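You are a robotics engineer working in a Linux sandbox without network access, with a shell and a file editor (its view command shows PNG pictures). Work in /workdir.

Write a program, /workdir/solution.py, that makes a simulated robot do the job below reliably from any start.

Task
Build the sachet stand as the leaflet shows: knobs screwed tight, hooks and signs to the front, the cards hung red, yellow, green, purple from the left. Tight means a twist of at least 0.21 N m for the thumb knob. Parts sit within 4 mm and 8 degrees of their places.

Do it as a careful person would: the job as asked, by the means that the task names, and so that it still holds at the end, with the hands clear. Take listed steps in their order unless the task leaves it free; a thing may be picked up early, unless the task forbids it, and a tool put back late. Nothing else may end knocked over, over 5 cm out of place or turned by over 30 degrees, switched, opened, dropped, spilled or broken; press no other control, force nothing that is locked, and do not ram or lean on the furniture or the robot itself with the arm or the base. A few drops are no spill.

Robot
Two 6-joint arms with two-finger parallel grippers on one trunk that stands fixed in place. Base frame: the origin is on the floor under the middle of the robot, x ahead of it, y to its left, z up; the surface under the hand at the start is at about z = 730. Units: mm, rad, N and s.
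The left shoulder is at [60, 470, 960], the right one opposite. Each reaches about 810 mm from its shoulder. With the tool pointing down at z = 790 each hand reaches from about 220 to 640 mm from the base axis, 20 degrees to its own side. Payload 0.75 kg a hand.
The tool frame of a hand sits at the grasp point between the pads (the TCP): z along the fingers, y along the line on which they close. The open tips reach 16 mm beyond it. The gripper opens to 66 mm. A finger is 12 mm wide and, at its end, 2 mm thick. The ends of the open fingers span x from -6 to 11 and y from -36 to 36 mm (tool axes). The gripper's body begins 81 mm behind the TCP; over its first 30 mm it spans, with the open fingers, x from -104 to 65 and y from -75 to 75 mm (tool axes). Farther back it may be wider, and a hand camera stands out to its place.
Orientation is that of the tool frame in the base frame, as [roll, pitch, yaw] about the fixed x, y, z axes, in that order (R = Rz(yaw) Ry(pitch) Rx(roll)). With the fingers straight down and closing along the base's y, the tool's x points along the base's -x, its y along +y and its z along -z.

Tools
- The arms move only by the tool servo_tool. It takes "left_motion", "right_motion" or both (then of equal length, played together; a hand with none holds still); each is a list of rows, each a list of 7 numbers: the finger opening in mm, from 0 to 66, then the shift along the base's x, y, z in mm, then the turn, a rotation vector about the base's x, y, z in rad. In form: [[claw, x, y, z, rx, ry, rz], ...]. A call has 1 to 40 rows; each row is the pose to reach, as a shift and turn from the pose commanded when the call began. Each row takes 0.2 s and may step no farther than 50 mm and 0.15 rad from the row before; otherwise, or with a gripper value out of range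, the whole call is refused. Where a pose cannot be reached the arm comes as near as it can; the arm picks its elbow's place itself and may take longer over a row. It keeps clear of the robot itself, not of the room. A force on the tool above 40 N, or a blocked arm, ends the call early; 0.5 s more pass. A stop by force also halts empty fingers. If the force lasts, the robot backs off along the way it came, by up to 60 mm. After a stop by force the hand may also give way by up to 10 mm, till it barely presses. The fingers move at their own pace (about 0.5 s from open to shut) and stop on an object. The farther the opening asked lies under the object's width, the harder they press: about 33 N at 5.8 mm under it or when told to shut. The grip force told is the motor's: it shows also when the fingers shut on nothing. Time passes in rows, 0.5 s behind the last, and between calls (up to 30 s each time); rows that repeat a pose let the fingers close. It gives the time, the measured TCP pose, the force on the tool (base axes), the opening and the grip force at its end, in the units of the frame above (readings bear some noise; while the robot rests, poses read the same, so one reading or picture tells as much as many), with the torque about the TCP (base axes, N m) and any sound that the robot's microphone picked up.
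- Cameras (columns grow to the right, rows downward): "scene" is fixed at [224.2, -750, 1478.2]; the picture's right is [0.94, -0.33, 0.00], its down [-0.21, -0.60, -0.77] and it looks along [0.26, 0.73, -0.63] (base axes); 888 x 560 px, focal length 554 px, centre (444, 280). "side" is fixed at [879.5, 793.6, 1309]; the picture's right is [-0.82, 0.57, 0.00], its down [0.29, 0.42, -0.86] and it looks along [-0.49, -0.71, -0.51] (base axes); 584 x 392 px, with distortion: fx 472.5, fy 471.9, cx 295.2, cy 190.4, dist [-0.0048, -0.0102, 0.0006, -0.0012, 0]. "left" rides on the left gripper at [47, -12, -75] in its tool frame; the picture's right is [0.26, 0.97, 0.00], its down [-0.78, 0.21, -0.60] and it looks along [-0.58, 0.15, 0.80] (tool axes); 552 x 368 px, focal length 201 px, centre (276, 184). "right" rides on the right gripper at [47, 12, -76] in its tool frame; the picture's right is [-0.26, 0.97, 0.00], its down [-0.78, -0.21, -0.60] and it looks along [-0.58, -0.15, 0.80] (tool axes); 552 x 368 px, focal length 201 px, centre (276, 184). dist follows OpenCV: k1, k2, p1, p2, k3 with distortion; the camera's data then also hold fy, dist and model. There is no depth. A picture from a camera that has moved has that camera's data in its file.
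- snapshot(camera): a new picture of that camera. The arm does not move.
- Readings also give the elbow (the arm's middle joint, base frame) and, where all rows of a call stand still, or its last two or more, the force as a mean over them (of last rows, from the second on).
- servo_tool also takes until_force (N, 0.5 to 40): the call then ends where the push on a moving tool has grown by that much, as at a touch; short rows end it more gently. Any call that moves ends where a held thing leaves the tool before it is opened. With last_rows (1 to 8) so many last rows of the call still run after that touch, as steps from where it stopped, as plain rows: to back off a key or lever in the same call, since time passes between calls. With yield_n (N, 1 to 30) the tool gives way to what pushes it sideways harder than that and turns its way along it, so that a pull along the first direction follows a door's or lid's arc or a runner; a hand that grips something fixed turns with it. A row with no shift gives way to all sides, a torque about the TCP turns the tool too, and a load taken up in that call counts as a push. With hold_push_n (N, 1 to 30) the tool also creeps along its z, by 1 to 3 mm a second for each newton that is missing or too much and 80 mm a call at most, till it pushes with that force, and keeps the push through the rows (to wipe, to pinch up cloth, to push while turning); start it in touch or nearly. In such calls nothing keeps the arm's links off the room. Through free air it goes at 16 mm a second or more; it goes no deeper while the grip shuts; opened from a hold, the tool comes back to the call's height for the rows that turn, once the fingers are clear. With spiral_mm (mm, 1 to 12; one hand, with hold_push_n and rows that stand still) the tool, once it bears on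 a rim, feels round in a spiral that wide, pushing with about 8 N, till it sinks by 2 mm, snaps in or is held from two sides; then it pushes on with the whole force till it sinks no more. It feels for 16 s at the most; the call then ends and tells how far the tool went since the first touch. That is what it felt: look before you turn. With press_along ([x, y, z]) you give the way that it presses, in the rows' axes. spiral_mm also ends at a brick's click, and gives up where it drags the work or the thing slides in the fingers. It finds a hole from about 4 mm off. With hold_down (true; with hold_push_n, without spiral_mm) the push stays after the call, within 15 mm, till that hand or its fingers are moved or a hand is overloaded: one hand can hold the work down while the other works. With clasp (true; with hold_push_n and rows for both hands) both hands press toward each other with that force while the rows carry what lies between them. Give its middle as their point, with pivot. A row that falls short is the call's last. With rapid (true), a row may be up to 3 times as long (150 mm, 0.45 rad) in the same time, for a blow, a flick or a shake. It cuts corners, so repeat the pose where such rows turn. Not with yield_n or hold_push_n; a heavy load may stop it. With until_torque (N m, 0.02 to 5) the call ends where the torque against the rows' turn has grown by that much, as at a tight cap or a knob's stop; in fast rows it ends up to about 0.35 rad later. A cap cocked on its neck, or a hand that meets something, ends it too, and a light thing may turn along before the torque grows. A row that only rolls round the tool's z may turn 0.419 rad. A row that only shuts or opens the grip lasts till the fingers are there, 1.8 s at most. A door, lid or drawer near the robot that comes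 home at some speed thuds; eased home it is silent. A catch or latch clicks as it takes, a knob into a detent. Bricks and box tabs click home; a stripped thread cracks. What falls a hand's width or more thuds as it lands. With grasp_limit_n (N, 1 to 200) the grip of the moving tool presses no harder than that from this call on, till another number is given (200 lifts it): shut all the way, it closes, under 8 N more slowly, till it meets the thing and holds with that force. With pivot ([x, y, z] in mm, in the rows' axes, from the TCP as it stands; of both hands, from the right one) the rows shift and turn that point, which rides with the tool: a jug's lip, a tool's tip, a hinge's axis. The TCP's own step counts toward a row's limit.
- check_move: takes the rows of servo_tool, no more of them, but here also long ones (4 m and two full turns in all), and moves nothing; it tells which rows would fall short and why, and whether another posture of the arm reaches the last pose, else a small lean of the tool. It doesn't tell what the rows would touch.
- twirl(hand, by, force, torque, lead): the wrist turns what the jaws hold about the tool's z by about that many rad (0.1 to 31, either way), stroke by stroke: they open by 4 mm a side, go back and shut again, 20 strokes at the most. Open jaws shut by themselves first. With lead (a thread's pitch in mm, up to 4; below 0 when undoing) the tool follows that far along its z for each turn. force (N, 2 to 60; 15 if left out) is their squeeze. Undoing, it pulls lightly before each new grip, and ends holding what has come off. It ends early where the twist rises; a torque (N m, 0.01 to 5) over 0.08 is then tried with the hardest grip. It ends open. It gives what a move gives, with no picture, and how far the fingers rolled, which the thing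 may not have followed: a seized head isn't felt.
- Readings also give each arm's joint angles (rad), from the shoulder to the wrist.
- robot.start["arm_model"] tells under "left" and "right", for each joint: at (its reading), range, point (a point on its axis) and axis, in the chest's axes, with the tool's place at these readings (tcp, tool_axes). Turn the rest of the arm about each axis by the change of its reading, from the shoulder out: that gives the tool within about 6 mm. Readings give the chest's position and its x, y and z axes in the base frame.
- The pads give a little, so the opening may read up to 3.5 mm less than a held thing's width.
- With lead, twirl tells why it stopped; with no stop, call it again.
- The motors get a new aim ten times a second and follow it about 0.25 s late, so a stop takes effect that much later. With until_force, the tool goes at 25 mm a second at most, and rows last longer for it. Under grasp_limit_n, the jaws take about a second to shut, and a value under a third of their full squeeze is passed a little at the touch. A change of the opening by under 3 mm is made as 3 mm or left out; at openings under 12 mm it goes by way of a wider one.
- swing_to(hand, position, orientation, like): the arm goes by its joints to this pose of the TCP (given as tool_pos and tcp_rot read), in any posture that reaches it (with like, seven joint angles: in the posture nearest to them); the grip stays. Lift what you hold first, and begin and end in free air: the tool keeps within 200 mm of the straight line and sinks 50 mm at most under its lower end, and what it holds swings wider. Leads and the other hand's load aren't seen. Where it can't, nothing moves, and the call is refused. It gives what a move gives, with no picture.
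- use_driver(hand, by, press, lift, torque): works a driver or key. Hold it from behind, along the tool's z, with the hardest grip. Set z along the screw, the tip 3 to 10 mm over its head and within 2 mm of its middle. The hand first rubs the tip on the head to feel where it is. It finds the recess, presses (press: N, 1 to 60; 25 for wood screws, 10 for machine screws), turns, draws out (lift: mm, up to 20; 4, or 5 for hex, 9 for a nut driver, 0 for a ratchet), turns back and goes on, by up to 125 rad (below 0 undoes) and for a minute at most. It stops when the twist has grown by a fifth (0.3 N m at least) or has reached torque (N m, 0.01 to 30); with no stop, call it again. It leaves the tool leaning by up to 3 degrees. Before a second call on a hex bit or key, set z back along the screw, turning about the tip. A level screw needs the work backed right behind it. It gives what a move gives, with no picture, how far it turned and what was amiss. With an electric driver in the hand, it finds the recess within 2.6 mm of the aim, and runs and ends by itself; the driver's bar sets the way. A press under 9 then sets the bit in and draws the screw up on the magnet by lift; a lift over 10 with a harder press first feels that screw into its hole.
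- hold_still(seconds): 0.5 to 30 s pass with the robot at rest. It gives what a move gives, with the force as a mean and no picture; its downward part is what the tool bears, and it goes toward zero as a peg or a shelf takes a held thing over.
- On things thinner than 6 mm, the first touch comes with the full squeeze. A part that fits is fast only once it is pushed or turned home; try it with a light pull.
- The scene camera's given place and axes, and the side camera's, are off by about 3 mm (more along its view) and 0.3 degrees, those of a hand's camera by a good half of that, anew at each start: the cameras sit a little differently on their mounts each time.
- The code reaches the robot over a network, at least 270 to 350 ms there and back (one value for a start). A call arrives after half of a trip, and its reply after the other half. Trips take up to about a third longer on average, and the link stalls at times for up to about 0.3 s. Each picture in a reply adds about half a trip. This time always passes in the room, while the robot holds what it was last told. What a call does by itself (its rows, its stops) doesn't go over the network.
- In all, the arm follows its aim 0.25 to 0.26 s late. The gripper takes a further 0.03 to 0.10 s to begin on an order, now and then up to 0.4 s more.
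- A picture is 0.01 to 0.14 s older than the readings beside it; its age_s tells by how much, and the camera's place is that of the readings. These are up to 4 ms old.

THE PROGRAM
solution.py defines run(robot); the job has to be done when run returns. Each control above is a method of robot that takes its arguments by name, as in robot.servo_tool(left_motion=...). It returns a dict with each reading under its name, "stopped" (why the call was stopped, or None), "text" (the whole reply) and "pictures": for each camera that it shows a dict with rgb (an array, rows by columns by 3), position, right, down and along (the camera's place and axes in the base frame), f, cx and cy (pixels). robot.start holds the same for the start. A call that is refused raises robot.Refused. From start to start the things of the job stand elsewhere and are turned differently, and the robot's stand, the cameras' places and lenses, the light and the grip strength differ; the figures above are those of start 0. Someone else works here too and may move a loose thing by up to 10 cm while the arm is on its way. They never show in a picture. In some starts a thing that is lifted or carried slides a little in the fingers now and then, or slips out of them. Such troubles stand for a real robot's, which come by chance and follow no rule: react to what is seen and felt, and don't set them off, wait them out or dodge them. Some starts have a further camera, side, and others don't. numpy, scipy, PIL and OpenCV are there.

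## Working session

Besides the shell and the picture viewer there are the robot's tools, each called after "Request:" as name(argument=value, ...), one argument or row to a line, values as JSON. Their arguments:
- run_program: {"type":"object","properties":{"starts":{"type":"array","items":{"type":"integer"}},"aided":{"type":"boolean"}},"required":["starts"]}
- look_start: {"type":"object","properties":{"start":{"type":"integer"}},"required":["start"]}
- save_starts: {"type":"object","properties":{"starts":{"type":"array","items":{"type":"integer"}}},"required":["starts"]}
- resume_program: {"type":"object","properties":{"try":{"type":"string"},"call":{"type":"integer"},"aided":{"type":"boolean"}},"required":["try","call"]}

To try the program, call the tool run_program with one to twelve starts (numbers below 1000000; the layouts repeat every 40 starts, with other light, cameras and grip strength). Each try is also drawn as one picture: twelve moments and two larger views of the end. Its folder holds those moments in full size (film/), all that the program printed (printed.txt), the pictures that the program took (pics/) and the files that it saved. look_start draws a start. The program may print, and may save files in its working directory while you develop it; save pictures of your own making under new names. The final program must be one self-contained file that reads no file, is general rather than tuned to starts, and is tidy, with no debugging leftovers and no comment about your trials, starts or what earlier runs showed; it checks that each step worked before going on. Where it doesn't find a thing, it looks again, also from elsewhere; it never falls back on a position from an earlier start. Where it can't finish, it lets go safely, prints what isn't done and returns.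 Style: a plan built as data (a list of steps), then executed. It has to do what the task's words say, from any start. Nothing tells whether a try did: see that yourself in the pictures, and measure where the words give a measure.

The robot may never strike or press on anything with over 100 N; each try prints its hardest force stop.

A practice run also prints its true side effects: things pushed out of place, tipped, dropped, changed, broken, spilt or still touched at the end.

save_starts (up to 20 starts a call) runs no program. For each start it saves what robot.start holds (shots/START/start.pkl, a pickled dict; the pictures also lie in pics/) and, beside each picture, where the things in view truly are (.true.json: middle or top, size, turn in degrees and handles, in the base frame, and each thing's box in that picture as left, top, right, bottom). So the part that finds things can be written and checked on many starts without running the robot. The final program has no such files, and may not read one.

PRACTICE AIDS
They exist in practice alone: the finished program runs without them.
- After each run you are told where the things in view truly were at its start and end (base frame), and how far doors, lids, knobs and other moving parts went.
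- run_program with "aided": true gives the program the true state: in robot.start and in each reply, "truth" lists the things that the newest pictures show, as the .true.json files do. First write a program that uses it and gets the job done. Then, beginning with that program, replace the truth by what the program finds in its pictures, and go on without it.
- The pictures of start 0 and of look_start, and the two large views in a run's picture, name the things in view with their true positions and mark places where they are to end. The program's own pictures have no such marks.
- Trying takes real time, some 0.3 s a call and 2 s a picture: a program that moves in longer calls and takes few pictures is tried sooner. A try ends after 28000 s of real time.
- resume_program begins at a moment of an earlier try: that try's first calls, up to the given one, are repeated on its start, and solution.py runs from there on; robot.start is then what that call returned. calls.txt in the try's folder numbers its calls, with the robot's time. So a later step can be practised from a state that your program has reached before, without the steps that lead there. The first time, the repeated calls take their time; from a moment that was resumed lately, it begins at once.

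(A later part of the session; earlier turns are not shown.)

```bash
cd /workdir; cat src/f_estimate.py src/d_parts.py
```

```text
# ---------------------------------------------------------------- the estimate of where everything is

def spread(shift, tilt, lift=None, spin=None):
    """Standard deviations of a pose (mm and degrees): along and about x and y, then along and about z."""
    lift, spin = shift if lift is None else lift, tilt if spin is None else spin
    return np.array([shift, shift, lift, rad(tilt), rad(tilt), rad(spin)])


@dataclass
class Frame:
    parent: str
    columns: slice
    base: np.ndarray
    shape: Shape = None
    shown: bool = True


@dataclass
class Sighting:
    """The edge samples of one thing that a picture can show."""
    name: str
    points: np.ndarray
    tangents: np.ndarray
    sides: np.ndarray
    outline: np.ndarray
    materials: np.ndarray
    weights: np.ndarray
    edges: np.ndarray

    def only(self, index):
        return Sighting(self.name, *(column[index] for column in list(vars(self).values())[1:]))


def facing(picture, name, shape, T):
    """A shape's edge samples, three pixels apart, that stand out when it has this pose in the camera's frame."""
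    S = shape.samples
    points, tangents = apply(T, S[:, :3]), S[:, 3:6] @ T[:3, :3].T
    bulge = unit(np.cross(tangents, points)) * S[:, 13:14]
    points = points + bulge
    pixels = picture.project(points)
    along = picture.project(points + tangents) - pixels
    normals = unit(along[:, ::-1] * [1, -1])
    widths = [((picture.project(points + 0.02 * (S[:, k:k + 3] @ T[:3, :3].T - 2 * bulge)) - pixels) * normals).sum(1) * 50
              for k in (6, 9)]
    narrow, wide = np.sort(np.abs(widths), 0)
    outline = (widths[0] * widths[1] > 0) | (narrow < 0.3)
    keep = np.diff(np.floor(np.cumsum(np.minimum(norm(along, axis=1) / 3, 1))), prepend=0) > 0
    return Sighting(name, apply(inv(T), points), S[:, 3:6], np.sign(widths[0] + widths[1]), outline, S[:, 12].astype(int),
                    S[:, 14], S[:, 15].astype(int)).only(keep & np.where(outline, wide > 1.0, narrow > 3.0))


def edge_numbers(sightings):
    return np.unique(np.concatenate([1000 * i + s.edges for i, s in enumerate(sightings)]), return_inverse=True)[1]


def edge_bias(picture, depth):
    """The variance in pixels of the error that all samples of one edge share."""
    return 0.3 ** 2 + (0.22 * picture.f / depth) ** 2


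@dataclass
class Fit:
    """What a picture says: the correction, what remains unsure, and the share of each thing's edges that was found."""
    step: np.ndarray = None
    shrink: np.ndarray = None
    surprise: float = 0.0
    support: dict = field(default_factory=dict)
    counts: dict = field(default_factory=dict)

    @property
    def share(self):
        return sum(self.support[n] * c for n, c in self.counts.items()) / max(1, sum(self.counts.values()))

    @property
    def merit(self):
        return self.share - 0.002 * self.surprise ** 2


class Estimate:
    """A tree of frames with one joint covariance, corrected by fitting the things' edges to pictures."""

    def __init__(self):
        self.frames, self.arms = {}, {}
        self.P = np.zeros((0, 0))
        self.random = np.random.default_rng(0)

    def grow(self, sigma):
        n = len(self.P)
        self.P = np.pad(self.P, (0, len(sigma)))
        self.P[n:, n:] = np.diag(np.square(sigma))
        return slice(n, n + len(sigma))

    def put(self, name, parent, base, sigma, shape=None):
        """Sets a frame down afresh, forgetting what was known about it."""
        if name not in self.frames:
            self.frames[name] = Frame(parent, self.grow(sigma), base.copy(), shape)
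            return
        frame = self.frames[name]
        frame.parent, frame.base, frame.shape, frame.shown = parent, base.copy(), shape or frame.shape, True
        self.P[frame.columns] = self.P[:, frame.columns] = 0
        self.loosen(name, sigma)

    def loosen(self, name, sigma, about=np.eye(4)):
        """Adds doubt about a frame, given in the axes of another pose in that frame."""
        c, A = self.frames[name].columns, adjoint(about)
        self.P[c, c] += A @ np.diag(np.square(sigma)) @ A.T

    def pose(self, name, step=None):
        if name is None:
            return np.eye(4)
        if name in self.arms:
            return self.arms[name].true_pose(step)
        frame = self.frames[name]
        T = self.pose(frame.parent, step) @ frame.base
        return T if step is None else T @ pose(step[frame.columns][:3], turn(step[frame.columns][3:]))

    def relative(self, name, to):
        return inv(self.pose(to)) @ self.pose(name)

    def twists(self, name):
        """How each unknown moves a frame, as twists in the base frame."""
        S = np.zeros((6, len(self.P)))
        while name is not None:
            if name in self.arms:
                S[:, self.arms[name].columns] = self.arms[name].twists()
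                break
            S[:, self.frames[name].columns] = adjoint(self.pose(name))
            name = self.frames[name].parent
        return S

    def doubt(self, name, to, at=(0, 0, 0)):
        """The covariance of a frame's point and turn against another frame, in base axes."""
        A = adjoint(pose(-apply(self.pose(name), at))) @ (self.twists(name) - self.twists(to))
        return A @ self.P @ A.T

    def attach(self, name, parent):
        """From now on the frame rides on another parent."""
        frame = self.frames[name]
        A = np.eye(len(self.P))
        A[frame.columns] = adjoint(inv(self.pose(name))) @ (self.twists(name) - self.twists(parent))
        frame.base, frame.parent = self.relative(name, parent), parent
        self.P = A @ self.P @ A.T

    def ride(self, name, camera):
        """A thing that was just found in a picture shares that camera's doubt, but for its height and its tilt."""
        c, A = self.frames[name].columns, np.eye(len(self.P))
        T, eye, S = self.pose(name), self.pose(camera)[:3, 3], self.twists(camera)
        move, ray = S[:3] + np.cross(S[3:].T, T[:3, 3]).T, T[:3, 3] - eye
        level = np.vstack([move - np.outer(ray / ray[2], move[2]), np.outer(Z, S[5])])
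        A[c] += adjoint(pose(R=T[:3, :3].T)) @ level
        self.P = A @ self.P @ A.T

    def save(self):
        return self.P.copy(), {n: replace(f) for n, f in self.frames.items()}, [arm.errors.copy() for arm in self.arms.values()]

    def restore(self, saved):
        self.P, self.frames = saved[0].copy(), {n: replace(f) for n, f in saved[1].items()}
        for arm, errors in zip(self.arms.values(), saved[2]):
            arm.errors = errors.copy()

    def accept(self, fit):
        for frame in self.frames.values():
            frame.base = frame.base @ pose(fit.step[frame.columns][:3], turn(fit.step[frame.columns][3:]))
        for arm in self.arms.values():
            arm.errors += fit.step[arm.columns]
        self.P = self.P - fit.shrink
        self.P = (self.P + self.P.T) / 2

    def observe(self, A, misfit, sigma):
        """Takes in a direct measurement: A times the unknowns equals the misfit."""
        gain = self.P @ A.T @ np.linalg.inv(A @ self.P @ A.T + np.diag(np.square(sigma)))
        self.accept(Fit(gain @ misfit, gain @ A @ self.P))

    def visible(self, picture, name, points, step=None, skin=0.25):
        """Which of a thing's points lie in the picture, hidden neither by an arm nor by a thing; and their pixels."""
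        eye = self.pose(picture.name, step)
        points = apply(inv(eye) @ self.pose(name, step), points)
        pixels = picture.project(points)
        index = np.flatnonzero((points[:, 2] > 12) & np.all((pixels > 4) & (pixels < picture.size - 5), 1))
        cells = np.round(pixels[index]).astype(int)
        index = index[picture.blocked[cells[:, 1], cells[:, 0]] == 0]
        index = index[~hidden(eye[:3, 3], apply(eye, points[index]), BEAM.solids)]
        for other, frame in self.frames.items():
            if frame.shape and frame.shown and frame.shape.solids and len(index):
                back = inv(self.pose(other, step)) @ eye
                index = index[~hidden(back[:3, 3], apply(back, points[index]), frame.shape.solids, skin)]
        return index, pixels[index]

    def sighting(self, picture, name, step=None):
        s = facing(picture, name, self.frames[name].shape, inv(self.pose(picture.name, step)) @ self.pose(name, step))
        return s.only(self.visible(picture, name, s.points, step)[0])

    def likeness(self, picture, name, step=None):
        """For each of a thing's spots that the picture shows, how much it has the colour that it should."""
        spots = self.frames[name].shape.turned_to((inv(self.pose(name, step)) @ self.pose(picture.name, step))[:3, 3])
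        index, pixels = self.visible(picture, name, spots[:, :3], step, 2.1)
        return np.array([sample(picture.material(MATERIALS[int(m)]), pixel[None])[0] for m, pixel in zip(spots[index, 6], pixels)])

    def project(self, picture, sightings, step, moves):
        """Pixels, inward normals, depths and the pixels' derivatives for all samples."""
        eye, out = inv(self.pose(picture.name, step)), []
        for s in sightings:
            T = eye @ self.pose(s.name, step)
            p = apply(T, s.points)
            pixels = picture.project(p)
            normals = unit((picture.project(p + s.tangents @ T[:3, :3].T) - pixels)[:, ::-1] * [1, -1]) * s.sides[:, None]
            move = moves[s.name]
            dp = move[:3] + np.cross(move[3:].T, p[:, None, :]).transpose(0, 2, 1)
            depth = np.maximum(p[:, 2], 5)[:, None, None]
            out.append((pixels, normals, depth.ravel(), picture.f / depth * (dp[:, :2] - p[:, :2, None] / depth * dp[:, 2:])))
        return [np.concatenate(column) for column in zip(*out)]

    def fit(self, picture, names, effort=1.0):
        """Searches the picture, as widely as the doubt asks, for the things' edges. Changes nothing."""
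        sightings = [s for s in (self.sighting(picture, n) for n in names) if len(s.points)]
        if sum(len(s.points) for s in sightings) < 8:
            return Fit(np.zeros(len(self.P)), 0 * self.P, 0.0, dict.fromkeys(names, 0.0), dict.fromkeys(names, 0))
        own, back = self.twists(picture.name), adjoint(inv(self.pose(picture.name)))
        A = {n: back @ (self.twists(n) - own) for n in names}
        stack = np.vstack([a * np.repeat([1, 100], 3)[:, None] for a in A.values()])
        values, vectors = np.linalg.eigh(stack @ self.P @ stack.T)
        gain = self.P @ stack.T @ (vectors[:, values > 1e-4] / np.sqrt(values[values > 1e-4]))
        moves = {n: a @ gain for n, a in A.items()}
        guesses = self.search(picture, sightings, gain, moves, effort)
        fits = [self.refine(picture, names, gain, moves, z) for z in guesses]
        return max(fits, key=lambda fit: fit.merit)

    def forecast(self, picture, names):
        """The covariance that a picture would leave if it showed the things' edges where they are expected."""
        sightings, back = [self.sighting(picture, n) for n in names], adjoint(inv(self.pose(picture.name)))
        moves = {n: back @ (self.twists(n) - self.twists(picture.name)) for n in names}
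        _, normals, depth, J = self.project(picture, sightings, None, moves)
        J, edge = np.einsum("ni,nik->nk", normals, J), edge_numbers(sightings)
        trust = np.concatenate([s.weights * np.where(s.outline, 1, 0.3) for s in sightings])
        w = trust / (1 + edge_bias(picture, depth) * np.bincount(edge, minlength=1)[edge])
        return np.linalg.solve(np.eye(len(self.P)) + self.P @ (J.T * w) @ J, self.P)

    def search(self, picture, sightings, gain, moves, effort):
        """A coarse search by distance to like edges; gives the best few distinct guesses."""
        size = gain.shape[1]
        pixels, normals, _, J = self.project(picture, sightings, None, moves)
        materials = np.concatenate([s.materials for s in sightings])
        weights = np.concatenate([s.weights * np.where(s.outline, 1, 0.4) for s in sightings])
        some = self.random.permutation(len(pixels))[:260]
        pixels, normals, J, materials, weights = (a[some] for a in (pixels, normals, J, materials, weights))
        across = np.einsum("ni,nik->nk", normals, J)
        values, axes = np.linalg.eigh(across.T @ across / len(some))
        reach = np.sqrt(np.maximum(values, 0))
        if size == 0 or reach.max() < 0.8:
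            return [np.zeros(size)]
        axes, reach = axes[:, reach > 0.25], reach[reach > 0.25]
        bins = np.round(np.arctan2(normals[:, 1], normals[:, 0]) * DIRECTIONS / (2 * np.pi)).astype(int) % DIRECTIONS
        keys, layer = np.unique(np.c_[materials, bins], axis=0, return_inverse=True)
        layers = np.stack([picture.edge_distance(MATERIALS[m], b) for m, b in keys])
        layers = np.pad(np.where(picture.blocked > 0, 254, np.minimum(layers, 250)), ((0, 0), (1, 1), (1, 1)), constant_values=254)
        (width, height), layer = picture.size + 2, layer.ravel()
        slopes = (J @ axes).astype(np.float32)

        def score(zs, scale):
            if len(zs) > 1500:
                return np.concatenate([score(half, scale) for half in np.array_split(zs, 2)])
            z = zs.astype(np.float32)
            u = np.clip(pixels[:, 0] + 1.5 + z @ slopes[:, 0].T, 0, width - 1).astype(np.int32)
            v = np.clip(pixels[:, 1] + 1.5 + z @ slopes[:, 1].T, 0, height - 1).astype(np.int32)
            table = np.exp(-0.5 * (np.arange(256) / 4 / scale) ** 2).astype(np.float32)
            table[254] = 0.25
            return table[layers.ravel()[(layer * height + v) * width + u]] @ weights / weights.sum() - 0.004 * (zs ** 2).sum(1)

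        def leaders(zs, scores, apart, most):
            chosen, order = [], np.argsort(-scores)[:400]
            while len(order) and len(chosen) < most:
                chosen.append(order[0])
                order = order[norm((zs[order] - zs[order[0]]) * reach, axis=1) > apart]
            return zs[chosen], scores[chosen]

        scale = float(np.clip(norm(reach) / 3.5, 1.5, 9))
        count = int(effort * np.clip(150 * np.prod(np.maximum(1.6 * reach / scale, 1)), 300, 5000))
        zs = np.vstack([np.zeros(len(reach)), 1.35 * self.random.standard_normal((count, len(reach)))])
        zs, scores = leaders(zs, score(zs, scale), scale, 24)
        while True:
            for shrink in (0.9, 0.5):
                jumps = self.random.standard_normal((len(zs), 36, len(reach))) * np.minimum(shrink * scale / reach, 0.7)
                jumps[:, 0] = 0
                tries = zs[:, None] + jumps
                scores = score(tries.reshape(-1, len(reach)), scale).reshape(len(zs), -1)
                zs, scores = tries[np.arange(len(zs)), scores.argmax(1)], scores.max(1)
            if scale <= 1.5:
                break
            zs, scores = leaders(zs, scores, 0.7 * scale, max(8, len(zs) * 2 // 3))
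            scale = max(1.5, scale * 0.62)
        zs, scores = leaders(zs, scores, 2.0, 3)
        return [axes @ z for z, s in zip(zs, scores) if s > scores[0] - 0.08]

    @staticmethod
    def match(picture, pixels, normals, materials, scale):
        """For each sample, the offset along its normal to the likeliest edge, and how clear that edge is."""
        span = int(2 * min(2.5 * scale, 8)) + 3
        offsets = np.arange(-span - 2, span + 3) / 2
        line = pixels[:, None] + offsets[:, None] * normals[:, None]
        sideways = (normals[:, ::-1] * [1, -1])[:, None]
        tones = sum(sample(picture.tone, line + k * sideways) for k in (-2.2, -0.75, 0.75, 2.2)) / 4
        strength = norm(tones[:, 3:-1] - tones[:, 1:-3], axis=2) + norm(tones[:, 4:] - tones[:, :-4], axis=2) / 2
        offsets, line = offsets[2:-2], line[:, 2:-2]
        likeness = np.ones_like(strength)
        for m in set(materials) - {0}:
            rows = materials == m
            near = picture.material(MATERIALS[m])
            likeness[rows] = np.maximum(*(sample(near, line[rows] + k * normals[rows, None]) for k in (1.5, 3.0)))
        before, peak, after = strength[:, :-2], strength[:, 1:-1], strength[:, 2:]
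        clear = ramp(peak, 0.008 + 0.55 * picture.noise, 0.03 + 1.6 * picture.noise) * (0.3 + 0.7 * likeness[:, 1:-1])
        clear *= (peak >= before) & (peak > after)
        merit = clear * np.sqrt(peak) * np.exp(-0.5 * (offsets[1:-1] / (1.3 * scale)) ** 2)
        best = np.arange(len(pixels)), merit.argmax(1)
        curve = np.minimum(before[best] - 2 * peak[best] + after[best], -1e-9)
        return offsets[1:-1][best[1]] + np.clip(0.25 * (before[best] - after[best]) / curve, -0.25, 0.25), clear[best]

    def refine(self, picture, names, gain, moves, z):
        """Gauss-Newton on the edges found near the guess."""
        size = len(z)
        sightings = [self.sighting(picture, n, gain @ z) for n in names]
        counts = {s.name: len(s.points) for s in sightings}
        if sum(counts.values()) < 8:
            return Fit(0 * gain @ z, 0 * self.P, 0.0, dict.fromkeys(names, 0.0), counts)
        materials, trust = (np.concatenate([getattr(s, k) for s in sightings]) for k in ("materials", "weights"))
        owner = np.repeat(np.arange(len(names)), list(counts.values()))
        edge = edge_numbers(sightings)
        for scale in (2.5, 1.8, 1.3, 1.0, 0.9):
            pixels, normals, depth, J = self.project(picture, sightings, gain @ z, moves)
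            offsets, clear = self.match(picture, pixels, normals, materials, scale)
            J = np.einsum("ni,nik->nk", normals, J)
            bias = edge_bias(picture, depth)
            width = np.sqrt((0.8 * scale) ** 2 + bias)
            change = np.zeros(size)
            for _ in range(3):
                rest = offsets - J @ change
                good = clear / (1 + (rest / width) ** 2) ** 2
                w = trust * good / (0.5 ** 2 + 0.5 * bias * np.bincount(edge, good)[edge])
                H = np.eye(size) + (J * w[:, None]).T @ J
                change = np.linalg.solve(H, J.T @ (w * offsets) - z)
            z = z + change
        found = (np.abs(offsets - J @ change) < 1.2 * width) * np.minimum(1.5 * clear, 1)
        support = {n: float(found[owner == i] @ trust[owner == i] / max(trust[owner == i].sum(), 1e-9)) for i, n in enumerate(names)}
        return Fit(gain @ z, gain @ (np.eye(size) - np.linalg.inv(H)) @ gain.T, float(norm(z)), support, counts)


# ---------------------------------------------------------------- the things of the job; each one's front faces its own -y

UPRIGHT = pose(R=Rx(np.pi / 2))
SOCKETS = [(-135, 30), (135, 30)]
PLATE_TOP, SOCKET_TOP, HOLDER_TOP, HOLDER_Y = 6.0, 50.0, 18.5, -47.0
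POST_LENGTH, STUD_TOP, BAR_THICKNESS = 200.0, 226.0, 14.0
HOOK_HOLES, HOOK_Y, SLOT_Y = (-93, -31, 31, 93), -7.0, 10.0
WIRE = np.array([[0, -7, 10], [0, -54, 10.3], [0, -68.5, 15.5]])
CARD_HOLE = np.array([[-8, 122], [8, 122], [8, 132.3], [0, 140.6], [-8, 132.3]])
COLOURS = ("red", "yellow", "green", "purple")


def lattice(xs, ys, zs):
    return np.array([(x, y, z) for x in xs for y in ys for z in zs], float)


def foot_shape():
    shape = Shape().box((0, 0, PLATE_TOP / 2), (304, 124, PLATE_TOP), "blue")
    shape.paint(lattice((-135, -70, 70, 135), (-45, -5), [PLATE_TOP]), Z, "blue").paint(lattice((-60, 0, 60), [45], [PLATE_TOP]), Z, "blue")
    shape.paint(lattice((-30, 0, 30), [HOLDER_Y], [HOLDER_TOP]), Z, "dark")
    for x, y in SOCKETS:
        shape.prism(rectangle(x, y, 31, 31), PLATE_TOP, SOCKET_TOP, "blue", skip="b", weight=0.5)
        shape.loop(rectangle(x, y, 21, 21), SOCKET_TOP, "any", inside=False, weight=0.5)
    shape.prism(rectangle(0, HOLDER_Y, 89, 18), PLATE_TOP, HOLDER_TOP, "dark")
    return shape.loop(rectangle(0, HOLDER_Y, 71, 5), HOLDER_TOP, "dark", weight=0.4)


def bar_shape():
    shape = Shape().box((0, 0, BAR_THICKNESS / 2), (298, 34, BAR_THICKNESS), "any")
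    shape.paint(lattice((-114, -62, 0, 62, 114), [-5], [BAR_THICKNESS]), Z, "white").paint(lattice((-112, 112), [9], [BAR_THICKNESS]), Z, "white")
    shape.paint(lattice((-90, -30, 30, 90), [-17], [7]), -Y, "red")
    for x, _ in SOCKETS:
        shape.loop(ring(x, 0, 4.6), BAR_THICKNESS, "white", inside=False)
    for x in HOOK_HOLES:
        shape.loop(rectangle(x, HOOK_Y, 8.3, 8.3), BAR_THICKNESS, "white", inside=False)
    shape.loop(rectangle(0, SLOT_Y, 150.8, 4.6), BAR_THICKNESS, "white", inside=False)
    return shape.loop(rectangle(0, 7, 220, 6), 17, "red", UPRIGHT)


def post_shape():
    shape = Shape().box((0, 0, POST_LENGTH / 2), (20, 20, POST_LENGTH), "any")
    for side in (X, Y, -X, -Y):
        shape.paint(lattice([0], [0], (20, 60, 100, 140, 180)) + 10 * side, side, "steel")
    return shape.rod((0, 0, POST_LENGTH), (0, 0, STUD_TOP), 4).loop(ring(0, 0, 3.8, 10), STUD_TOP, "any")


def hook_shape():
    shape = Shape().box((0, 0, 9), (14, 14, 18), "dark").box((0, 0, -6), (7, 7, 12), "any", weight=0.5)
    shape.rod(WIRE[0], WIRE[1], 2).rod(WIRE[1], WIRE[2], 2).paint(np.linspace((0, -16, 10), WIRE[1], 5), 0 * Z, "steel")
    shape.paint(lattice((-3, 3), (-3, 3), [18]), Z, "dark")
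    for side in (X, Y, -X):
        shape.paint(lattice([0], [0], (5, 13)) + 7 * side, side, "dark")
    return shape.edge(WIRE[2] - 1.5 * X, WIRE[2] + 1.5 * X, 9 * Y, 9 * Y, "any")


def knob_shape():
    shape = Shape().prism(ring(0, 0, 15, 8, np.pi / 8), 4.5, 16, "dark").prism(ring(0, 0, 8, 8), 0, 4.5, None)
    shape.paint(np.c_[ring(0, 0, 3, 4), [16] * 4], Z, "red").paint(np.c_[ring(0, 0, 11, 6), [16] * 6], Z, "dark")
    return shape.loop(ring(0, 0, 7), 16, "red")


def card_shape(colour):
    shape = Shape().box((0, 0, 75), (42, 1.5, 150), colour)
    for side in (Y, -Y):
        shape.paint(lattice((-14, 14), [0], (45, 75, 105, 120, 140)) + 0.75 * side, side, colour)
        shape.loop(CARD_HOLE, 0.75 * side[1], colour, UPRIGHT, inside=False)
    return shape


def sign_shape(width, height):
    return Shape().box((0, 0, height / 2), (width, 4, height), "any")


def tray_shape(middle, racks):
    shape = Shape().box((*middle, 4), (260, 300, 8), "wood")
    shape.paint(lattice((-115, -40, 40, 115), (-135, -60, 60, 135), [8]) + (*middle, 0), Z, "wood")
    for x, y, width, depth, top in racks:
        shape.prism(rectangle(x, y, width, depth), 8, top, "wood", skip="b", weight=0.35)
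    return shape


TRAYS = ("left tray", "right tray")
FULL_RACKS = {"left tray": boxes_from([((-50, 50), (-15, 15), (0, 236))]), "right tray": boxes_from([((-120, 120), (120, 130), (0, 160))])}
SHAPES = {
    "edge": Shape().edge(-450 * Y, 450 * Y, 50 * X, 50 * X, "any"),
    "foot": foot_shape(), "bar": bar_shape(), "plate": sign_shape(70, 52), "header": sign_shape(150, 62),
    "left tray": tray_shape((15, -110), [(0, 0, 108.5, 38, 43), (44, -155, 174, 26, 22)]),
    "right tray": tray_shape((0, 20), [(0, 125, 253, 27, 38), (0, 0, 169, 22, 22), (0, -90, 88.5, 22, 22)]),
    **{f"post {i}": post_shape() for i in (1, 2)}, **{f"knob {i}": knob_shape() for i in (1, 2)},
    **{f"hook {i}": hook_shape() for i in (1, 2, 3, 4)}, **{f"{c} card": card_shape(c) for c in COLOURS}}


# ---------------------------------------------------------------- the room that an arm takes

FINGER = [((-3, 9), (0, 3), (2, 16)), ((-9, 12), (0, 8), (-16, 2)), ((-16, 17), (1, 15), (-36, -16)),
          ((-23, 31), (3, 24), (-62, -36)), ((-22, 22), (3, 25), (-80, -62))]
PADS = boxes_from([((-3, 9), (-8, 8), (-6, 16))])
FINGER_OUTLINES = [
    [(-3, 0, 16), (10, 0, 16), (-3, 3, 16), (10, 3, 16), (-24, 4, -56), (-24, 22, -56), (19, 4, -40), (20, 20, -40),
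     (21, 24, -62), (21, 4, -62)],
    [(x, y, z) for x, z in [(18, -40), (27, -46), (31, -52), (31.5, -57), (28, -61), (20, -62)] for y in (4, 23)],
    [(x, y, z) for x in (-22, 21.5) for y in (4, 25) for z in (-58, -78)]]
FINGER_EDGES = [((9.7, 2.2, 12.8), (17.7, 16.6, -24.9), (-8, -2, -2)), ((8, -0.4, 15), (-1, -0.6, 14.4), (0, 2, -10)),
                ((-2, -0.1, 9.4), (-18.9, 4.3, -39.6), (8, 3, 0))]
GRIPPER_BODY = boxes_from([((-22, 22), (-75, 75), (-102, -80)), ((20, 66), (-25, 25), (-102, -73)),
                           ((-105, -20), (-24, 24), (-138, -98)), ((-45, 38), (-32, 32), (-225, -102))])
UPPER_ARM_BOXES = boxes_from([((-30, 30), (-40, 40), (0, 300)), ((-30, 90), (-40, 40), (270, 335))])
FOREARM_BOXES = boxes_from([((-30, 30), (-35, 35), (0, 300))])
SLACK = np.array([4, 2, 0, 0, 0] * 2 + [-2] * 4 + [-12] * 3)
TRUNK_FRONT = 178.0
BEAM = Shape().prism(rectangle(TRUNK_FRONT - 219, 0, 438, 1220), 780, 834, None)
TRUNK = boxes_from([((-260, TRUNK_FRONT + 6), (-610, 610), (774, 840)), ((-240, -170), (-35, 35), (834, 1700))])


def gripper_boxes(gap):
    fingers = [(x, [s * (gap / 2 + v) for v in y], z) for s in (-1, 1) for x, y, z in FINGER]
    return np.concatenate([boxes_from(fingers), GRIPPER_BODY])


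def fingers_shape(gap):
    shape = Shape()
    for mirror in ([1, -1, 1], [1, 1, 1]):
        for a, b, face in np.array(FINGER_EDGES):
            shape.edge((a + gap / 2 * Y) * mirror, (b + gap / 2 * Y) * mirror, face * mirror, face * mirror, "dark")
    return shape
```

```bash
cd /workdir; cat src/m_ways.py src/n_bar.py; cat dev/log.py; cat H O; cat dev/st1.py
```

```text
# ---------------------------------------------------------------- how each part is held and where it may go

@dataclass
class Grip:
    """The tool's pose on a part. Taking the part may tip it by the skew. A rough grip only serves to move it to a free place."""
    cost: float
    pose: np.ndarray
    width: float
    opening: float
    skew: np.ndarray = field(default_factory=pose)
    rough: bool = False


def grips_about(points, closings, leans, width, opening, toll=0.08, short=0.0):
    """The fingers lean about the line on which they close, above zero with the camera on top, and stop short of a point."""
    return [Grip(toll * abs(lean) + 3 * (lean < 0) + extra, backed(grip_at(point, closing, turn(rad(lean) * closing) @ -Z), short), width, opening)
            for (*point, extra), closing, lean in product(points, closings, leans)]


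def variants(grips, toll, **changes):
    return [replace(grip, cost=grip.cost + toll, **changes) for grip in grips]


def bar_grips():
    places = [(0, 0, 12, 0), (0, 0, 15, 4), (0, 0, 18.5, 25), (-30, 0, 13, 10), (30, 0, 13, 10), (-60, 0, 13, 28), (60, 0, 13, 28)]
    grips = grips_about(places, (Y, -Y), (0, 12, 24, 34, 44, -12, -24, -34), 34, 52)
    far = grips_about([(x, 0, 16, x * x / 100) for x in (-50, -25, 0, 25, 50)], (Y, -Y), (0, 24, 34, 44, -24, -34), 35, 58)
    return grips + [grip for angle in (-13, 13) for grip in variants(far, 14, skew=pose(R=Rx(rad(angle))), rough=True)]


def hook_grips():
    """A hook that lies on its side is pinched beside its wire, or moved by its wire or by the ends of its block and peg."""
    grips = grips_about([(0, 0, 14, 0)], (X, -X), (0, 15, 30, 42, -20), 14, 28)
    grips += grips_about([(0, 0, 10, 20)], (Y, -Y), (0, 25, 42, -25, -44), 14, 28, short=13.5)
    grips += variants(grips_about([(0, 0, 10, 0)], (Y, -Y), (66, 90, -66, -90), 14, 28, 0, 13.5), 14, rough=True)
    ends = [Grip(height + 0.1 * abs(lean), grip_at((height * side, 0, 3), closing, Rz(rad(lean)) @ X * -side), 30, 46, rough=True)
            for side, height, closing, lean in product((1, -1), (6, 9), (Z, -Z), (0, 18, -18, 35, -35))]
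    wires = [Grip(3 * short - y / 5, backed(grip_at((0, y, 10), closing, Rz(rad(lean)) @ X * -side), short), 3.5, 20, rough=True)
             for side, y, short, closing, lean in product((1, -1), (-20, -34), (5, 8, 10), (Z, -Z), (0, 22, -22))]
    return grips + ends + variants(ends, 12, opening=38) + wires


Kind = namedtuple("Kind", "grips snug")
AROUND = (X, Y, -X, -Y)
CARD_GRIPS = grips_about([(-13, 0, 145, 0), (13, 0, 145, 0)], (Y, -Y), (0, 20, 32, 44), 1.5, 20)
KINDS = {
    "plate": Kind(grips_about([(0, 0, 42, 0)], (Y, -Y), (0, 15, 30, 45, -20), 4, 24), 14),
    "header": Kind(grips_about([(0, 0, 52, 0)], (Y, -Y), (0, 15, 30, 45, -20), 4, 24), 14),
    "post": Kind(grips_about([(0, 0, 100, 0), (0, 0, 125, 2)], AROUND, (55, 70, 82), 20, 38, 0)
                 + grips_about([(0, 0, 100, 12)], AROUND, (55, 70, 85), 20, 38, 0, short=5), 42),
    "bar": Kind(bar_grips(), 0),
    "knob": Kind(grips_about([(0, 0, 13.5, 0)], np.c_[ring(0, 0, 1, 8), np.zeros(8)], (0, 18, 32, 45, 58, -22, -38), 27.7, 46), 0),
    "hook": Kind(hook_grips(), 12),
    "card": Kind(CARD_GRIPS + variants(CARD_GRIPS, 12, skew=pose(R=Rx(rad(3))), opening=34), 30)}


def socket_seats(side):
    return [Seat("foot", flat(*SOCKETS[side], 8, k * np.pi / 2), 42, (10, 10, 0), (2, 2), (1.5, 1.5), (4, 4), (2, 2)) for k in range(4)]


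def hole_seat(on, x, y, z):
    return Seat(on, pose((x, y, z)), 12, (3.5, 3.5, -12), (2, 2), (0.3, 0.3), (0.5, 0.5), (2, 2), dip=4,
                play=(0.4, 1.4, 0.4, 1.5), droop=2.7)


PLATE_SEAT = Seat("foot", pose((0, HOLDER_Y, 8)), 10.5, (35, 0, 0), (3, 0), (2.5, 0), (6, 0), (0, 6))


class Spot(Seat):
    """A free place, where a part lies as it happens to."""

    def approach(self, height, *_):
        return pose(height * self.place[2, :3])


class Ways(Seating):
    def free_places(self, name, attitude=LEVEL, count=150):
        """Seats on the table and on the trays where a part lies clear of everything else."""
        trays, seats = [(inv(self.pose(n)), SHAPES[n].boxes[0]) for n in TRAYS], []
        obstacles = np.concatenate([self.surroundings(name), self.fixed])
        boxes = boxes_from([np.percentile(corners(SHAPES[name].boxes).reshape(-1, 3) @ attitude.T, (0, 100), axis=0).T])
        bottom = boxes[0, 0, 2] - boxes[0, 4, 2]
        boxes[:, 4] += [10, 10, -1.5]
        for x, y, yaw in self.random.uniform((self.edge + 45, -500, -np.pi), (600, 600, np.pi), (4000, 3)):
            raised = any(np.all(np.abs(apply(back, (x, y, 0)) - box[0])[:2] < box[4, :2] - 30) for back, box in trays)
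            T = flat(x, y, TABLE + 8 * raised - bottom, yaw)
            if len(seats) < count and separation(placed(T, boxes), obstacles, 1).min() > 0:
                place = inv(self.pose("left tray")) @ T @ pose(R=attitude)
                seats.append(Spot("left tray", place, 0, toll=8, play=(3, 5, 3, 3), skill="set_down"))
        return seats

    def fitness(self, name, T, free, holds, taking):
        """The strain of each of these (hand, grip) on a part between one pose and another, where it has come free."""
        grips, out = KINDS[kind_of(name)].grips, {}
        obstacles = {hand: self.obstacles(hand, [name, OTHER[hand]]) for hand in HANDS}
        for hand, number in holds:
            grip = grips[number]
            held, cost = grip.skew @ grip.pose if taking else grip.pose, 0.0
            for share, tool in ((1, T @ held), (0.3, backed(T @ held, STANDOFF + 3)), (0.3, free @ held)):
                cost += share * self.strain(hand, tool, grip.opening, obstacles[hand]) if cost < np.inf else 0
            if cost < np.inf:
                out[hand, number] = cost
        return out

    def way_for(self, name, free, goals, relays, shunned):
        """The cheapest row of (hand, grip, seat) that takes a part to one of its goals, by way of a relay if that is better.

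        Where there is no such row, it goes to the relay that offers the most good grips, and is looked at anew from there.
        """
        def at(seat, holds):
            T, holds = seat.frame(self.estimate), [hold for hold in holds if isinstance(seat, Spot) or not grips[hold[1]].rough]
            return self.fitness(name, T, T @ seat.approach(22), holds, False)

        def cheapest(first, second, seat):
            legs = [(first[hold] + strain + grips[hold[1]].cost + seat.toll, [(*hold, seat)]) for hold, strain in second.items() if hold in first]
            return min(legs, key=cost_of, default=(np.inf, []))

        grips = KINDS[kind_of(name)].grips
        every = [(hand, number) for hand in HANDS for number in range(len(grips))]
        start = {hold: cost + 10 * shunned.count((name, *hold)) for hold, cost in self.fitness(name, self.pose(name), free, every, True).items()}
        ends = [(seat, at(seat, every)) for seat in goals]
        best = min((cheapest(start, end, seat) for seat, end in ends), key=cost_of, default=(np.inf, []))
        legs = sorted((cheapest(start, at(relay, start), relay) for relay in (relays(name) if best[0] > 14 else ())), key=cost_of)
        for cost, leg in legs:
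            if cost + 10 < best[0]:
                again = at(leg[0][2], {hold for _, end in ends for hold in end})
                onward = min((cheapest(again, end, seat) for seat, end in ends), key=cost_of)
                best = min(best, (cost + 10 + onward[0], leg + onward[1]), key=cost_of)
        if best[0] == np.inf:
            firm = [hold for hold in every if grips[hold[1]].cost < 9]
            ease = lambda seat: sum(strain < 8 for strain in at(seat, firm).values()) / len(firm)
            best = min(((300 + cost - 300 * ease(leg[0][2]), leg) for cost, leg in legs[:25] if leg), key=cost_of, default=best)
        return best


# ---------------------------------------------------------------- the cross bar

STUD_LENGTH = STUD_TOP - POST_LENGTH


class Studs(Seat):
    """The bar's seat on the two studs as they stand; the hole that is its leading corner lies right over its stud."""

    def frame(self, estimate):
        foot = estimate.pose("foot")
        tops = sorted((apply(estimate.relative(f"post {i}", "foot"), (0, 0, STUD_TOP)) for i in (1, 2)), key=lambda p: p[0])
        R = Rz(np.arctan2(*(tops[1] - tops[0])[1::-1]))
        return foot @ pose(np.r_[tops[int(self.corner[0] > 0)][:2], self.place[2, 3]] - R @ self.corner, R)


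def stud_seat(x, tilt=2.5):
    return Studs("foot", pose((0, SOCKETS[0][1], 8 + POST_LENGTH)), STUD_LENGTH, (x, 0, 0), (tilt, 0), rub=(6, 6), dip=4,
                 play=(2, 0.3, 0.3, 0.6), skill="lay_bar")


class BarWork(Ways):
    def lay_bar(self, hand, seat):
        """Threads the bar on the nearer stud, then on the other, and lowers it. It pivots in the fingers, which the camera sees."""
        ends = sorted((x for x, _ in SOCKETS), key=lambda x: abs(self.pads_on("bar")[0, 3] + 15 - x))
        self.travel(hand, self.tool_for(hand, seat.frame(self.estimate) @ stud_seat(ends[0]).approach(18)))
        for attempt in range(12):
            threaded = [x for x in ends if self.sunk(hand, stud_seat(x)) > 4.5]
            if len(threaded) == 2:
                self.press_in(hand, stud_seat(ends[0], 0))
                self.watch(hand, ["foot"])
                if min(self.sunk(hand, stud_seat(x)) for x in ends) > STUD_LENGTH - 5:
                    return self.rest(hand)
                continue
            seat = stud_seat(-threaded[0], -3.5) if threaded else stud_seat(ends[0])
            free = [f"post {i}" for i in (1, 2) if all(self.estimate.relative(f"post {i}", "foot")[0, 3] * x < 0 for x in threaded)]
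            if attempt:
                self.slide(hand, self.tool_for(hand, seat.frame(self.estimate) @ seat.approach(8)), 4)
            self.hover(hand, seat, 4, ["foot", "plate", *free])
            self.feel_in(hand, seat)
            self.watch(hand, ["foot"], ("scene",))
        raise Trouble("the bar does not go onto the studs")
# ======== dev logging for the whole job
from itertools import groupby
def trace(name,after):
    f=getattr(Job,name)
    def g(s,*a,**k):
        r=f(s,*a,**k); after(s,r,*a,**k); return r
    setattr(Job,name,g)
def st(c,h,t):
    a=c.arms[h]; say(t,show(a.true_pose()),'gap %.1f sq %.0f'%(a.gap,a.squeeze),'F',a.force.round())
def table(c,edge):
    trays=np.array([corners(placed(c.pose(n),SHAPES[n].boxes[:1]))[0] for n in ('left tray','right tray')]); back,middle=trays[...,0].max(),trays[...,1].mean(); c.edge=edge
    c.fixed=np.concatenate([TABLE_TOP,boxes_from([((back+40,1200),(middle-280,middle+280),(TABLE,1020)),((back+170,1200),(-1500,1500),(TABLE,1500)),((edge,1200),(-1500,trays[...,1].min()-70),(TABLE,930)),((edge,1200),(trays[...,1].max()+260,1500),(TABLE,1100))])])
fl=lambda v:' '.join('%.1f'%x for x in v)
def sstate(c,h,seat):
    name=c.arms[h].held; C=c.estimate.doubt(name,seat.on,seat.corner)
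    return '[%s | %s] sd %s Fz %.0f'%(fl(c.offset(name,seat)-seat.depth*Z),fl(deg(rotvec((inv(seat.frame(c.estimate))@c.pose(name))[:3,:3]))),fl(np.sqrt(np.diag(C)[:3])),c.arms[h].force[2])
KEYS={'post':'square post','hook':'display hook','knob':'thumb knob','bar':'cross bar','plate':'sachet price plate','header':'spice header','foot':'sachet stand foot','red':'chilli sachet card','yellow':'turmeric sachet card','green':'mint sachet card','purple':'masala sachet card'}
def truth_of(c,name):
    key=KEYS.get(name.split()[0])
    if key not in TRUTH: return ''
    m=apply(c.pose(name),middle_of(name)); t=min(TRUTH[key],key=lambda t:norm(np.array(t['centre'])-m))
    return 'est %s y%.0f t%.0f truth d%s y%d t%d'%(m.round(),deg(yaw_of(c.pose(name))),angle_between(c.pose(name)[:3,2],Z),(np.array(t['centre'])-m).round(1),t['yaw'],t['tilt'])
trace('plan_drag',lambda c,p,*a: say('foot',show(c.pose('foot')),p and [(k,len(list(v))-1) for k,v in groupby(x[0] for x in p)]))
trace('pull',lambda c,r,hand,socket,grip,states: st(c,hand,'pulled %.0f'%r))
for nm in ('hover','feel_in','push_home'): trace(nm,lambda c,r,h,seat,*a,nm=nm,**k: say(nm,sstate(c,h,seat)))
def wit_(c,r,h,seat):
    if not c.witness: return say('NO WITNESS')
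    p=apply(c.pose(c.arms[h].held),seat.corner); d=p-c.pose(OTHER[h])[:3,3]; e=p-c.pose(h)[:3,3]
    say('  witness far %.0f tilt %.0f toward %.0f vs own %.0f closing %.0f'%(norm(d),angle_between(d,-Z),deg(np.arctan2(d[1],d[0])),angle_between(d,e),angle_between(d,c.arms[h].true_pose()[:3,1])))
trace('call_witness',wit_)
def wat_(c,r,h,marks,*a):
    n=c.arms[h].held; T=c.estimate.relative(n,h+' tool')@pose(middle_of(n)); ref='bar' if 'bar' in c.fitted else 'foot'
    say('  held',n,'in tool',fl(T[:3,3]),'|',truth_of(c,n)[4:].split('] ',1)[-1],'| ref',truth_of(c,ref).split('truth')[-1])
trace('watch',wat_)
trace('take',lambda c,r,h,name,*a,**k: st(c,h,'took '+name))
trace('lift',lambda c,r,h,*a,**k: st(c,h,'lifted'))
trace('hang',lambda c,r,h,seat: say('hung',sstate(c,h,seat)))
trace('threaded',lambda c,r,h,hook: say('  threaded %.1f'%r))
trace('is_home',lambda c,r,name,seat: say('  home',r,fl(c.offset(name,seat)),'tilt %.1f'%angle_between(c.pose(name)[:3,2],Z)))
trace('unhang',lambda c,r,h,hook: say('  unhung'))
trace('way_for',lambda c,r,name,*a,**k: say('  way',name,round(r[0],1),r[1] and [(h,n,int(angle_between(KINDS[kind_of(name)].grips[n].pose[:3,2],-Z)),s.on,int(s.place[0,3])) for h,n,s in r[1]]))
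trace('let_go',lambda c,r,h,seat,*a: say('seated',c.errand.name,fl(c.offset(c.errand.name,seat)),truth_of(c,c.errand.name)))
trace('roll',lambda c,r,h,ang,**k: say('  roll %.0f q6 %.0f twist %.2f'%(deg(ang),deg(c.arms[h].q[5]),c.arms[h].twist)))
trace('refind',lambda c,r,name: say('REFOUND',name,c.estimate.frames[name].parent,truth_of(c,name)))
trace('survey_left_tray',lambda c,r: [say('  found',n,c.estimate.frames[n].parent,truth_of(c,n)) for n in c.things() if 'tray' not in n]+[say('edge %.0f'%c.edge)])
_ev=Job.evidence; _sus=Job.suspect; _ver=Job.verify; _dec=Job.decide; _judge=Job.judge; LAST={}
def ev_(s,*a):
    LAST['ev']=r=_ev(s,*a); return r
def sus_(s,picture,name,*a):
    T=s.pose(name); r=_sus(s,picture,name,*a)
    if r: say('SHIFTED',name,fl((s.pose(name)-T)[:3,3]))
    return r
def ver_(s,hand,name,*a):
    LAST['ev']=0
    T=s.pose(name)
    try: return _ver(s,hand,name,*a)
    finally: say('  verify',name,'%.1f'%LAST.get('ev',0),'moved',fl(difference(T,s.pose(name))[0]),truth_of(s,name))
def judge_(s,*a):
    v=_judge(s,*a); LAST.setdefault('J',[]).append(v); return v
def dec_(s,name,*a):
    LAST['J']=J=[]; r=_dec(s,name,*a); J.sort(key=lambda v:-v.sum()); say('  decide',name,r[1],len(J),*[v.round(1) for v in J[:2]]); return r
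Job.evidence,Job.suspect,Job.verify,Job.decide,Job.judge=ev_,sus_,ver_,dec_,judge_
_print=print
def print(*a,**k):
    if 'file' not in k and 'flush' not in k and SAVE[0]: say('!!',*a)
    else: _print(*a,**k)
def go_on(c,first,last=99):
    import traceback
    steps=list(PLAN[first:last])
    while steps:
        c.step=step=steps[0]; i=PLAN.index(step); say('==',i,step.title,'rss %.0f'%(__import__('resource').getrusage(0).ru_maxrss/1024))
        try: ok=c.carry_out(step)
        except TimeoutError: say('CAPPED'); _print('capped at',i,step.title); return
        except Exception: say('CRASH',traceback.format_exc()[-900:]); ok=False
        if not ok: _print('failed at',i,step.title); c.stand_down(); return
        steps.pop(0)
        dump(c,'s%02d.pkl'%i)
    _print('done; cpu %.0f'%time.process_time())
_bo=Job.borne_out
def bo_(s,name,pics):
    LAST['ev']=r=_bo(s,name,pics)
    if getattr(s,'step',None) and s.step.action==Job.inspect: say('  inspect',name,'%.1f'%r,truth_of(s,name).split('truth')[-1])
    return r
Job.borne_out=bo_
def resume(robot,run,start,tag):
    import glob
    d='/workdir/runs/%03d_start%d'%(run,start)
    return load((glob.glob(f'{d}/{tag}.pkl')+sorted(glob.glob(f'{d}/o/{tag}_*.pkl')))[0],Spy(robot))
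def run(robot):
    go_on(Job(Spy(robot)),0)
#!/bin/bash
# H run start from to [grep -v pattern] [width]
awk -v f=$3 -v t=$4 '{c=$1; gsub(/\[/,"",c); if (c+0>=f && c+0<=t) print}' /workdir/runs/$(printf %03d $1)_start$2/log.txt | grep -av "${5:-  look }" | sed 's/the force on the tool passed its limit at/F/; s/(the readings.*//; s/ truth / /; s/  */ /g' | cut -c1-${6:-150}
#!/usr/bin/env python3
# O run start scale cols call[:cam] ... -> v/a.png (last overlay of that call, or nearest earlier)
import sys,glob,os
sys.path.insert(0,'/workdir'); from mont import mont
run,start,scale,cols=sys.argv[1:5]; d='/workdir/runs/%03d_start%s/o/'%(int(run),start); fs=sorted(glob.glob(d+'[0-9]*.jpg')); out=[]
for a in sys.argv[5:]:
    n,_,cam=a.partition(':'); c=[f for f in fs if int(os.path.basename(f)[:4])<=int(n) and cam in os.path.basename(f)]
    last=os.path.basename(c[-1])[:4]; c=[f for f in c if os.path.basename(f)[:4]==last]; out.append(c[0] if not os.environ.get('X') else c[-1])
if os.path.exists('/workdir/v/a.png'): os.remove('/workdir/v/a.png')
mont(out,'/workdir/v/a.png',int(cols),float(scale),1.0)
import glob,re,sys,numpy as np,collections
runs=sys.argv[1:]
print('slides: change of TRUE in-tool position between first watch and later / vs nominal')
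miss=collections.defaultdict(list)
for r in runs:
  for d in sorted(glob.glob(f'/workdir/runs/{r}_*')):
    try: L=open(d+'/log.txt',errors='ignore').read().split('\n')
    except: continue
    cur=None; out=[]; n=0; prev=None
    for i,l in enumerate(L):
        m=re.search(r'took (\S+)',l)
        if m: cur=m[1] if m[1] not in('red','yellow','green','purple') else 'card'; n=0; prev=None; first=True
        if 'feel_in' in l: n+=1
        if 'seated' in l and cur: miss[cur].append(n); cur=None
        m=re.match(r'\[(\d+) .*held (.*) in tool (.*) \| .*truth d\[(.*?)\].*ref +d\[(.*?)\]',l)
        if m:
            t=np.array(m[3].split(),float); e=np.array(m[4].split(),float)-np.array(m[5].split(),float)
            sh=any('SHIFTED' in x for x in L[i-4:i])
            if np.linalg.norm(e)>4.5 or (prev is not None and np.linalg.norm(t-prev)>3.5): out.append('%s %s%s dt%s err%s'%(m[1],m[2][:4],'*'*sh,'' if prev is None else (t-prev).round().astype(int),e.round().astype(int)))
            prev=t
    if out: print(d[-11:],'; '.join(re.sub(' +',' ',o) for o in out[:7]))
for k,v in miss.items(): print(k,len(v),sorted(collections.Counter(v).items()))
```

```bash
cd /workdir; ./H 46 61 322 362 '  look ' 190; grep -ah "home \(True\|False\)" runs/046_*/log.txt | awk '{print $(NF-5),$(NF-4),$(NF-3),$(NF-2),$NF}' | sort | uniq -c | sort -k5 -n | tail -12
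```

```text
[322 873] lifted (357.1 -197.8 987.4 | -178.6 -2.8 -0.7) gap 26.8 sq 33 F [-4. -4. -7.]
[324 873] held knob 1 in tool 3.2 0.1 6.5 | y179 t11 d[ 3.6 0.6 -1.1] y-68 t10 | ref d[ 2.7 -0.2 0.3] y-89 t0
[328 880] held knob 1 in tool 3.1 0.0 6.5 | y179 t1 d[ 3.5 -0.3 -1.3] y-67 t3 | ref d[ 2.7 -0.2 0.3] y-89 t0
[328 880] hover [-1.2 0.1 5.0 | -0.6 0.2 0.2] sd 0.3 0.3 0.4 Fz 2
[329 888] feel_in [-1.6 1.2 -5.1 | -0.1 0.4 0.3] sd 0.8 0.8 0.9 Fz 11
[330 891] push_home [-0.5 1.8 -9.1 | 0.5 0.0 -0.2] sd 0.9 1.0 1.0 Fz 10
[333 892] SHIFTED knob 1 0.0 0.0 0.0
[333 892] held knob 1 in tool 6.6 -0.1 2.3 | y178 t44 d[ 2.6 0.2 -0.1] y-74 t44 | ref d[ 0.8 -2.1 0.3] y-90 t1
[333 892] home False 1.3 1.7 3.0 tilt 43.6
[334 896] lifted (356.0 -197.4 981.8 | 179.1 -13.2 -0.5) gap 26.8 sq 33 F [-1. 0. -4.]
[336 896] SHIFTED knob 1 -0.0 -0.1 -10.0
[336 896] held knob 1 in tool 6.3 -0.3 3.1 | y177 t44 d[ 4. -0.1 -0.1] y-75 t45 | ref d[ 2.8 -0.2 0.3] y-89 t0
[341 912] held knob 1 in tool 6.3 -0.3 3.3 | y178 t7 d[ 2.9 -0. -0.1] y-68 t8 | ref d[ 2.7 -0.2 0.3] y-89 t0
[346 920] held knob 1 in tool 6.3 -0.3 3.2 | y177 t5 d[ 3.9 -0.4 -0.1] y-69 t5 | ref d[ 2.8 -0.2 0.3] y-89 t0
[349 929] hover [0.8 -1.3 13.5 | -3.4 -0.6 -2.3] sd 0.7 0.8 1.2 Fz 12
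[350 935] feel_in [-2.8 0.8 -6.4 | -2.2 0.5 -2.2] sd 0.8 1.3 1.6 Fz 18
[351 939] push_home [-1.6 1.7 -5.8 | 0.2 1.0 0.1] sd 0.9 1.4 1.7 Fz 22
[354 940] held knob 1 in tool 6.3 -0.3 3.3 | y180 t1 d[ 3.4 -0.9 2.2] y-73 t41 | ref d[0.9 1.9 0.3] y-90 t2
[354 940] home True -3.8 0.5 1.6 tilt 1.2
[355 944] <servo_tool> heard: thud, thud
[358 946] verify knob 1 -5.2 moved -0.3 -0.1 0.0 est [ 359. -196. 967.] y179 t0 d[ 230.3 406.7 -221.3] y-80 t0
[358 946] !! set the right knob on its stud: the knob 1 is not where it was
      1 True 0.6 -0.2 1.6 0.4
      1 True 0.8 0.6 1.6 1.1
      1 True -0.4 1.5 2.2 0.6
      1 True -0.8 -0.4 2.2 0.7
      1 True 0.2 0.8 2.6 0.7
      1 False 1.3 1.7 3.0 43.6
      1 False 0.2 -0.4 3.6 2.5
      1 True 0.2 0.7 3.7 2.0
      1 True 0.0 0.2 4.0 1.0
      1 True 0.3 1.1 4.0 1.2
      1 False -0.6 -0.2 4.2 0.4
      1 False -0.5 0.0 5.0 10.3
```

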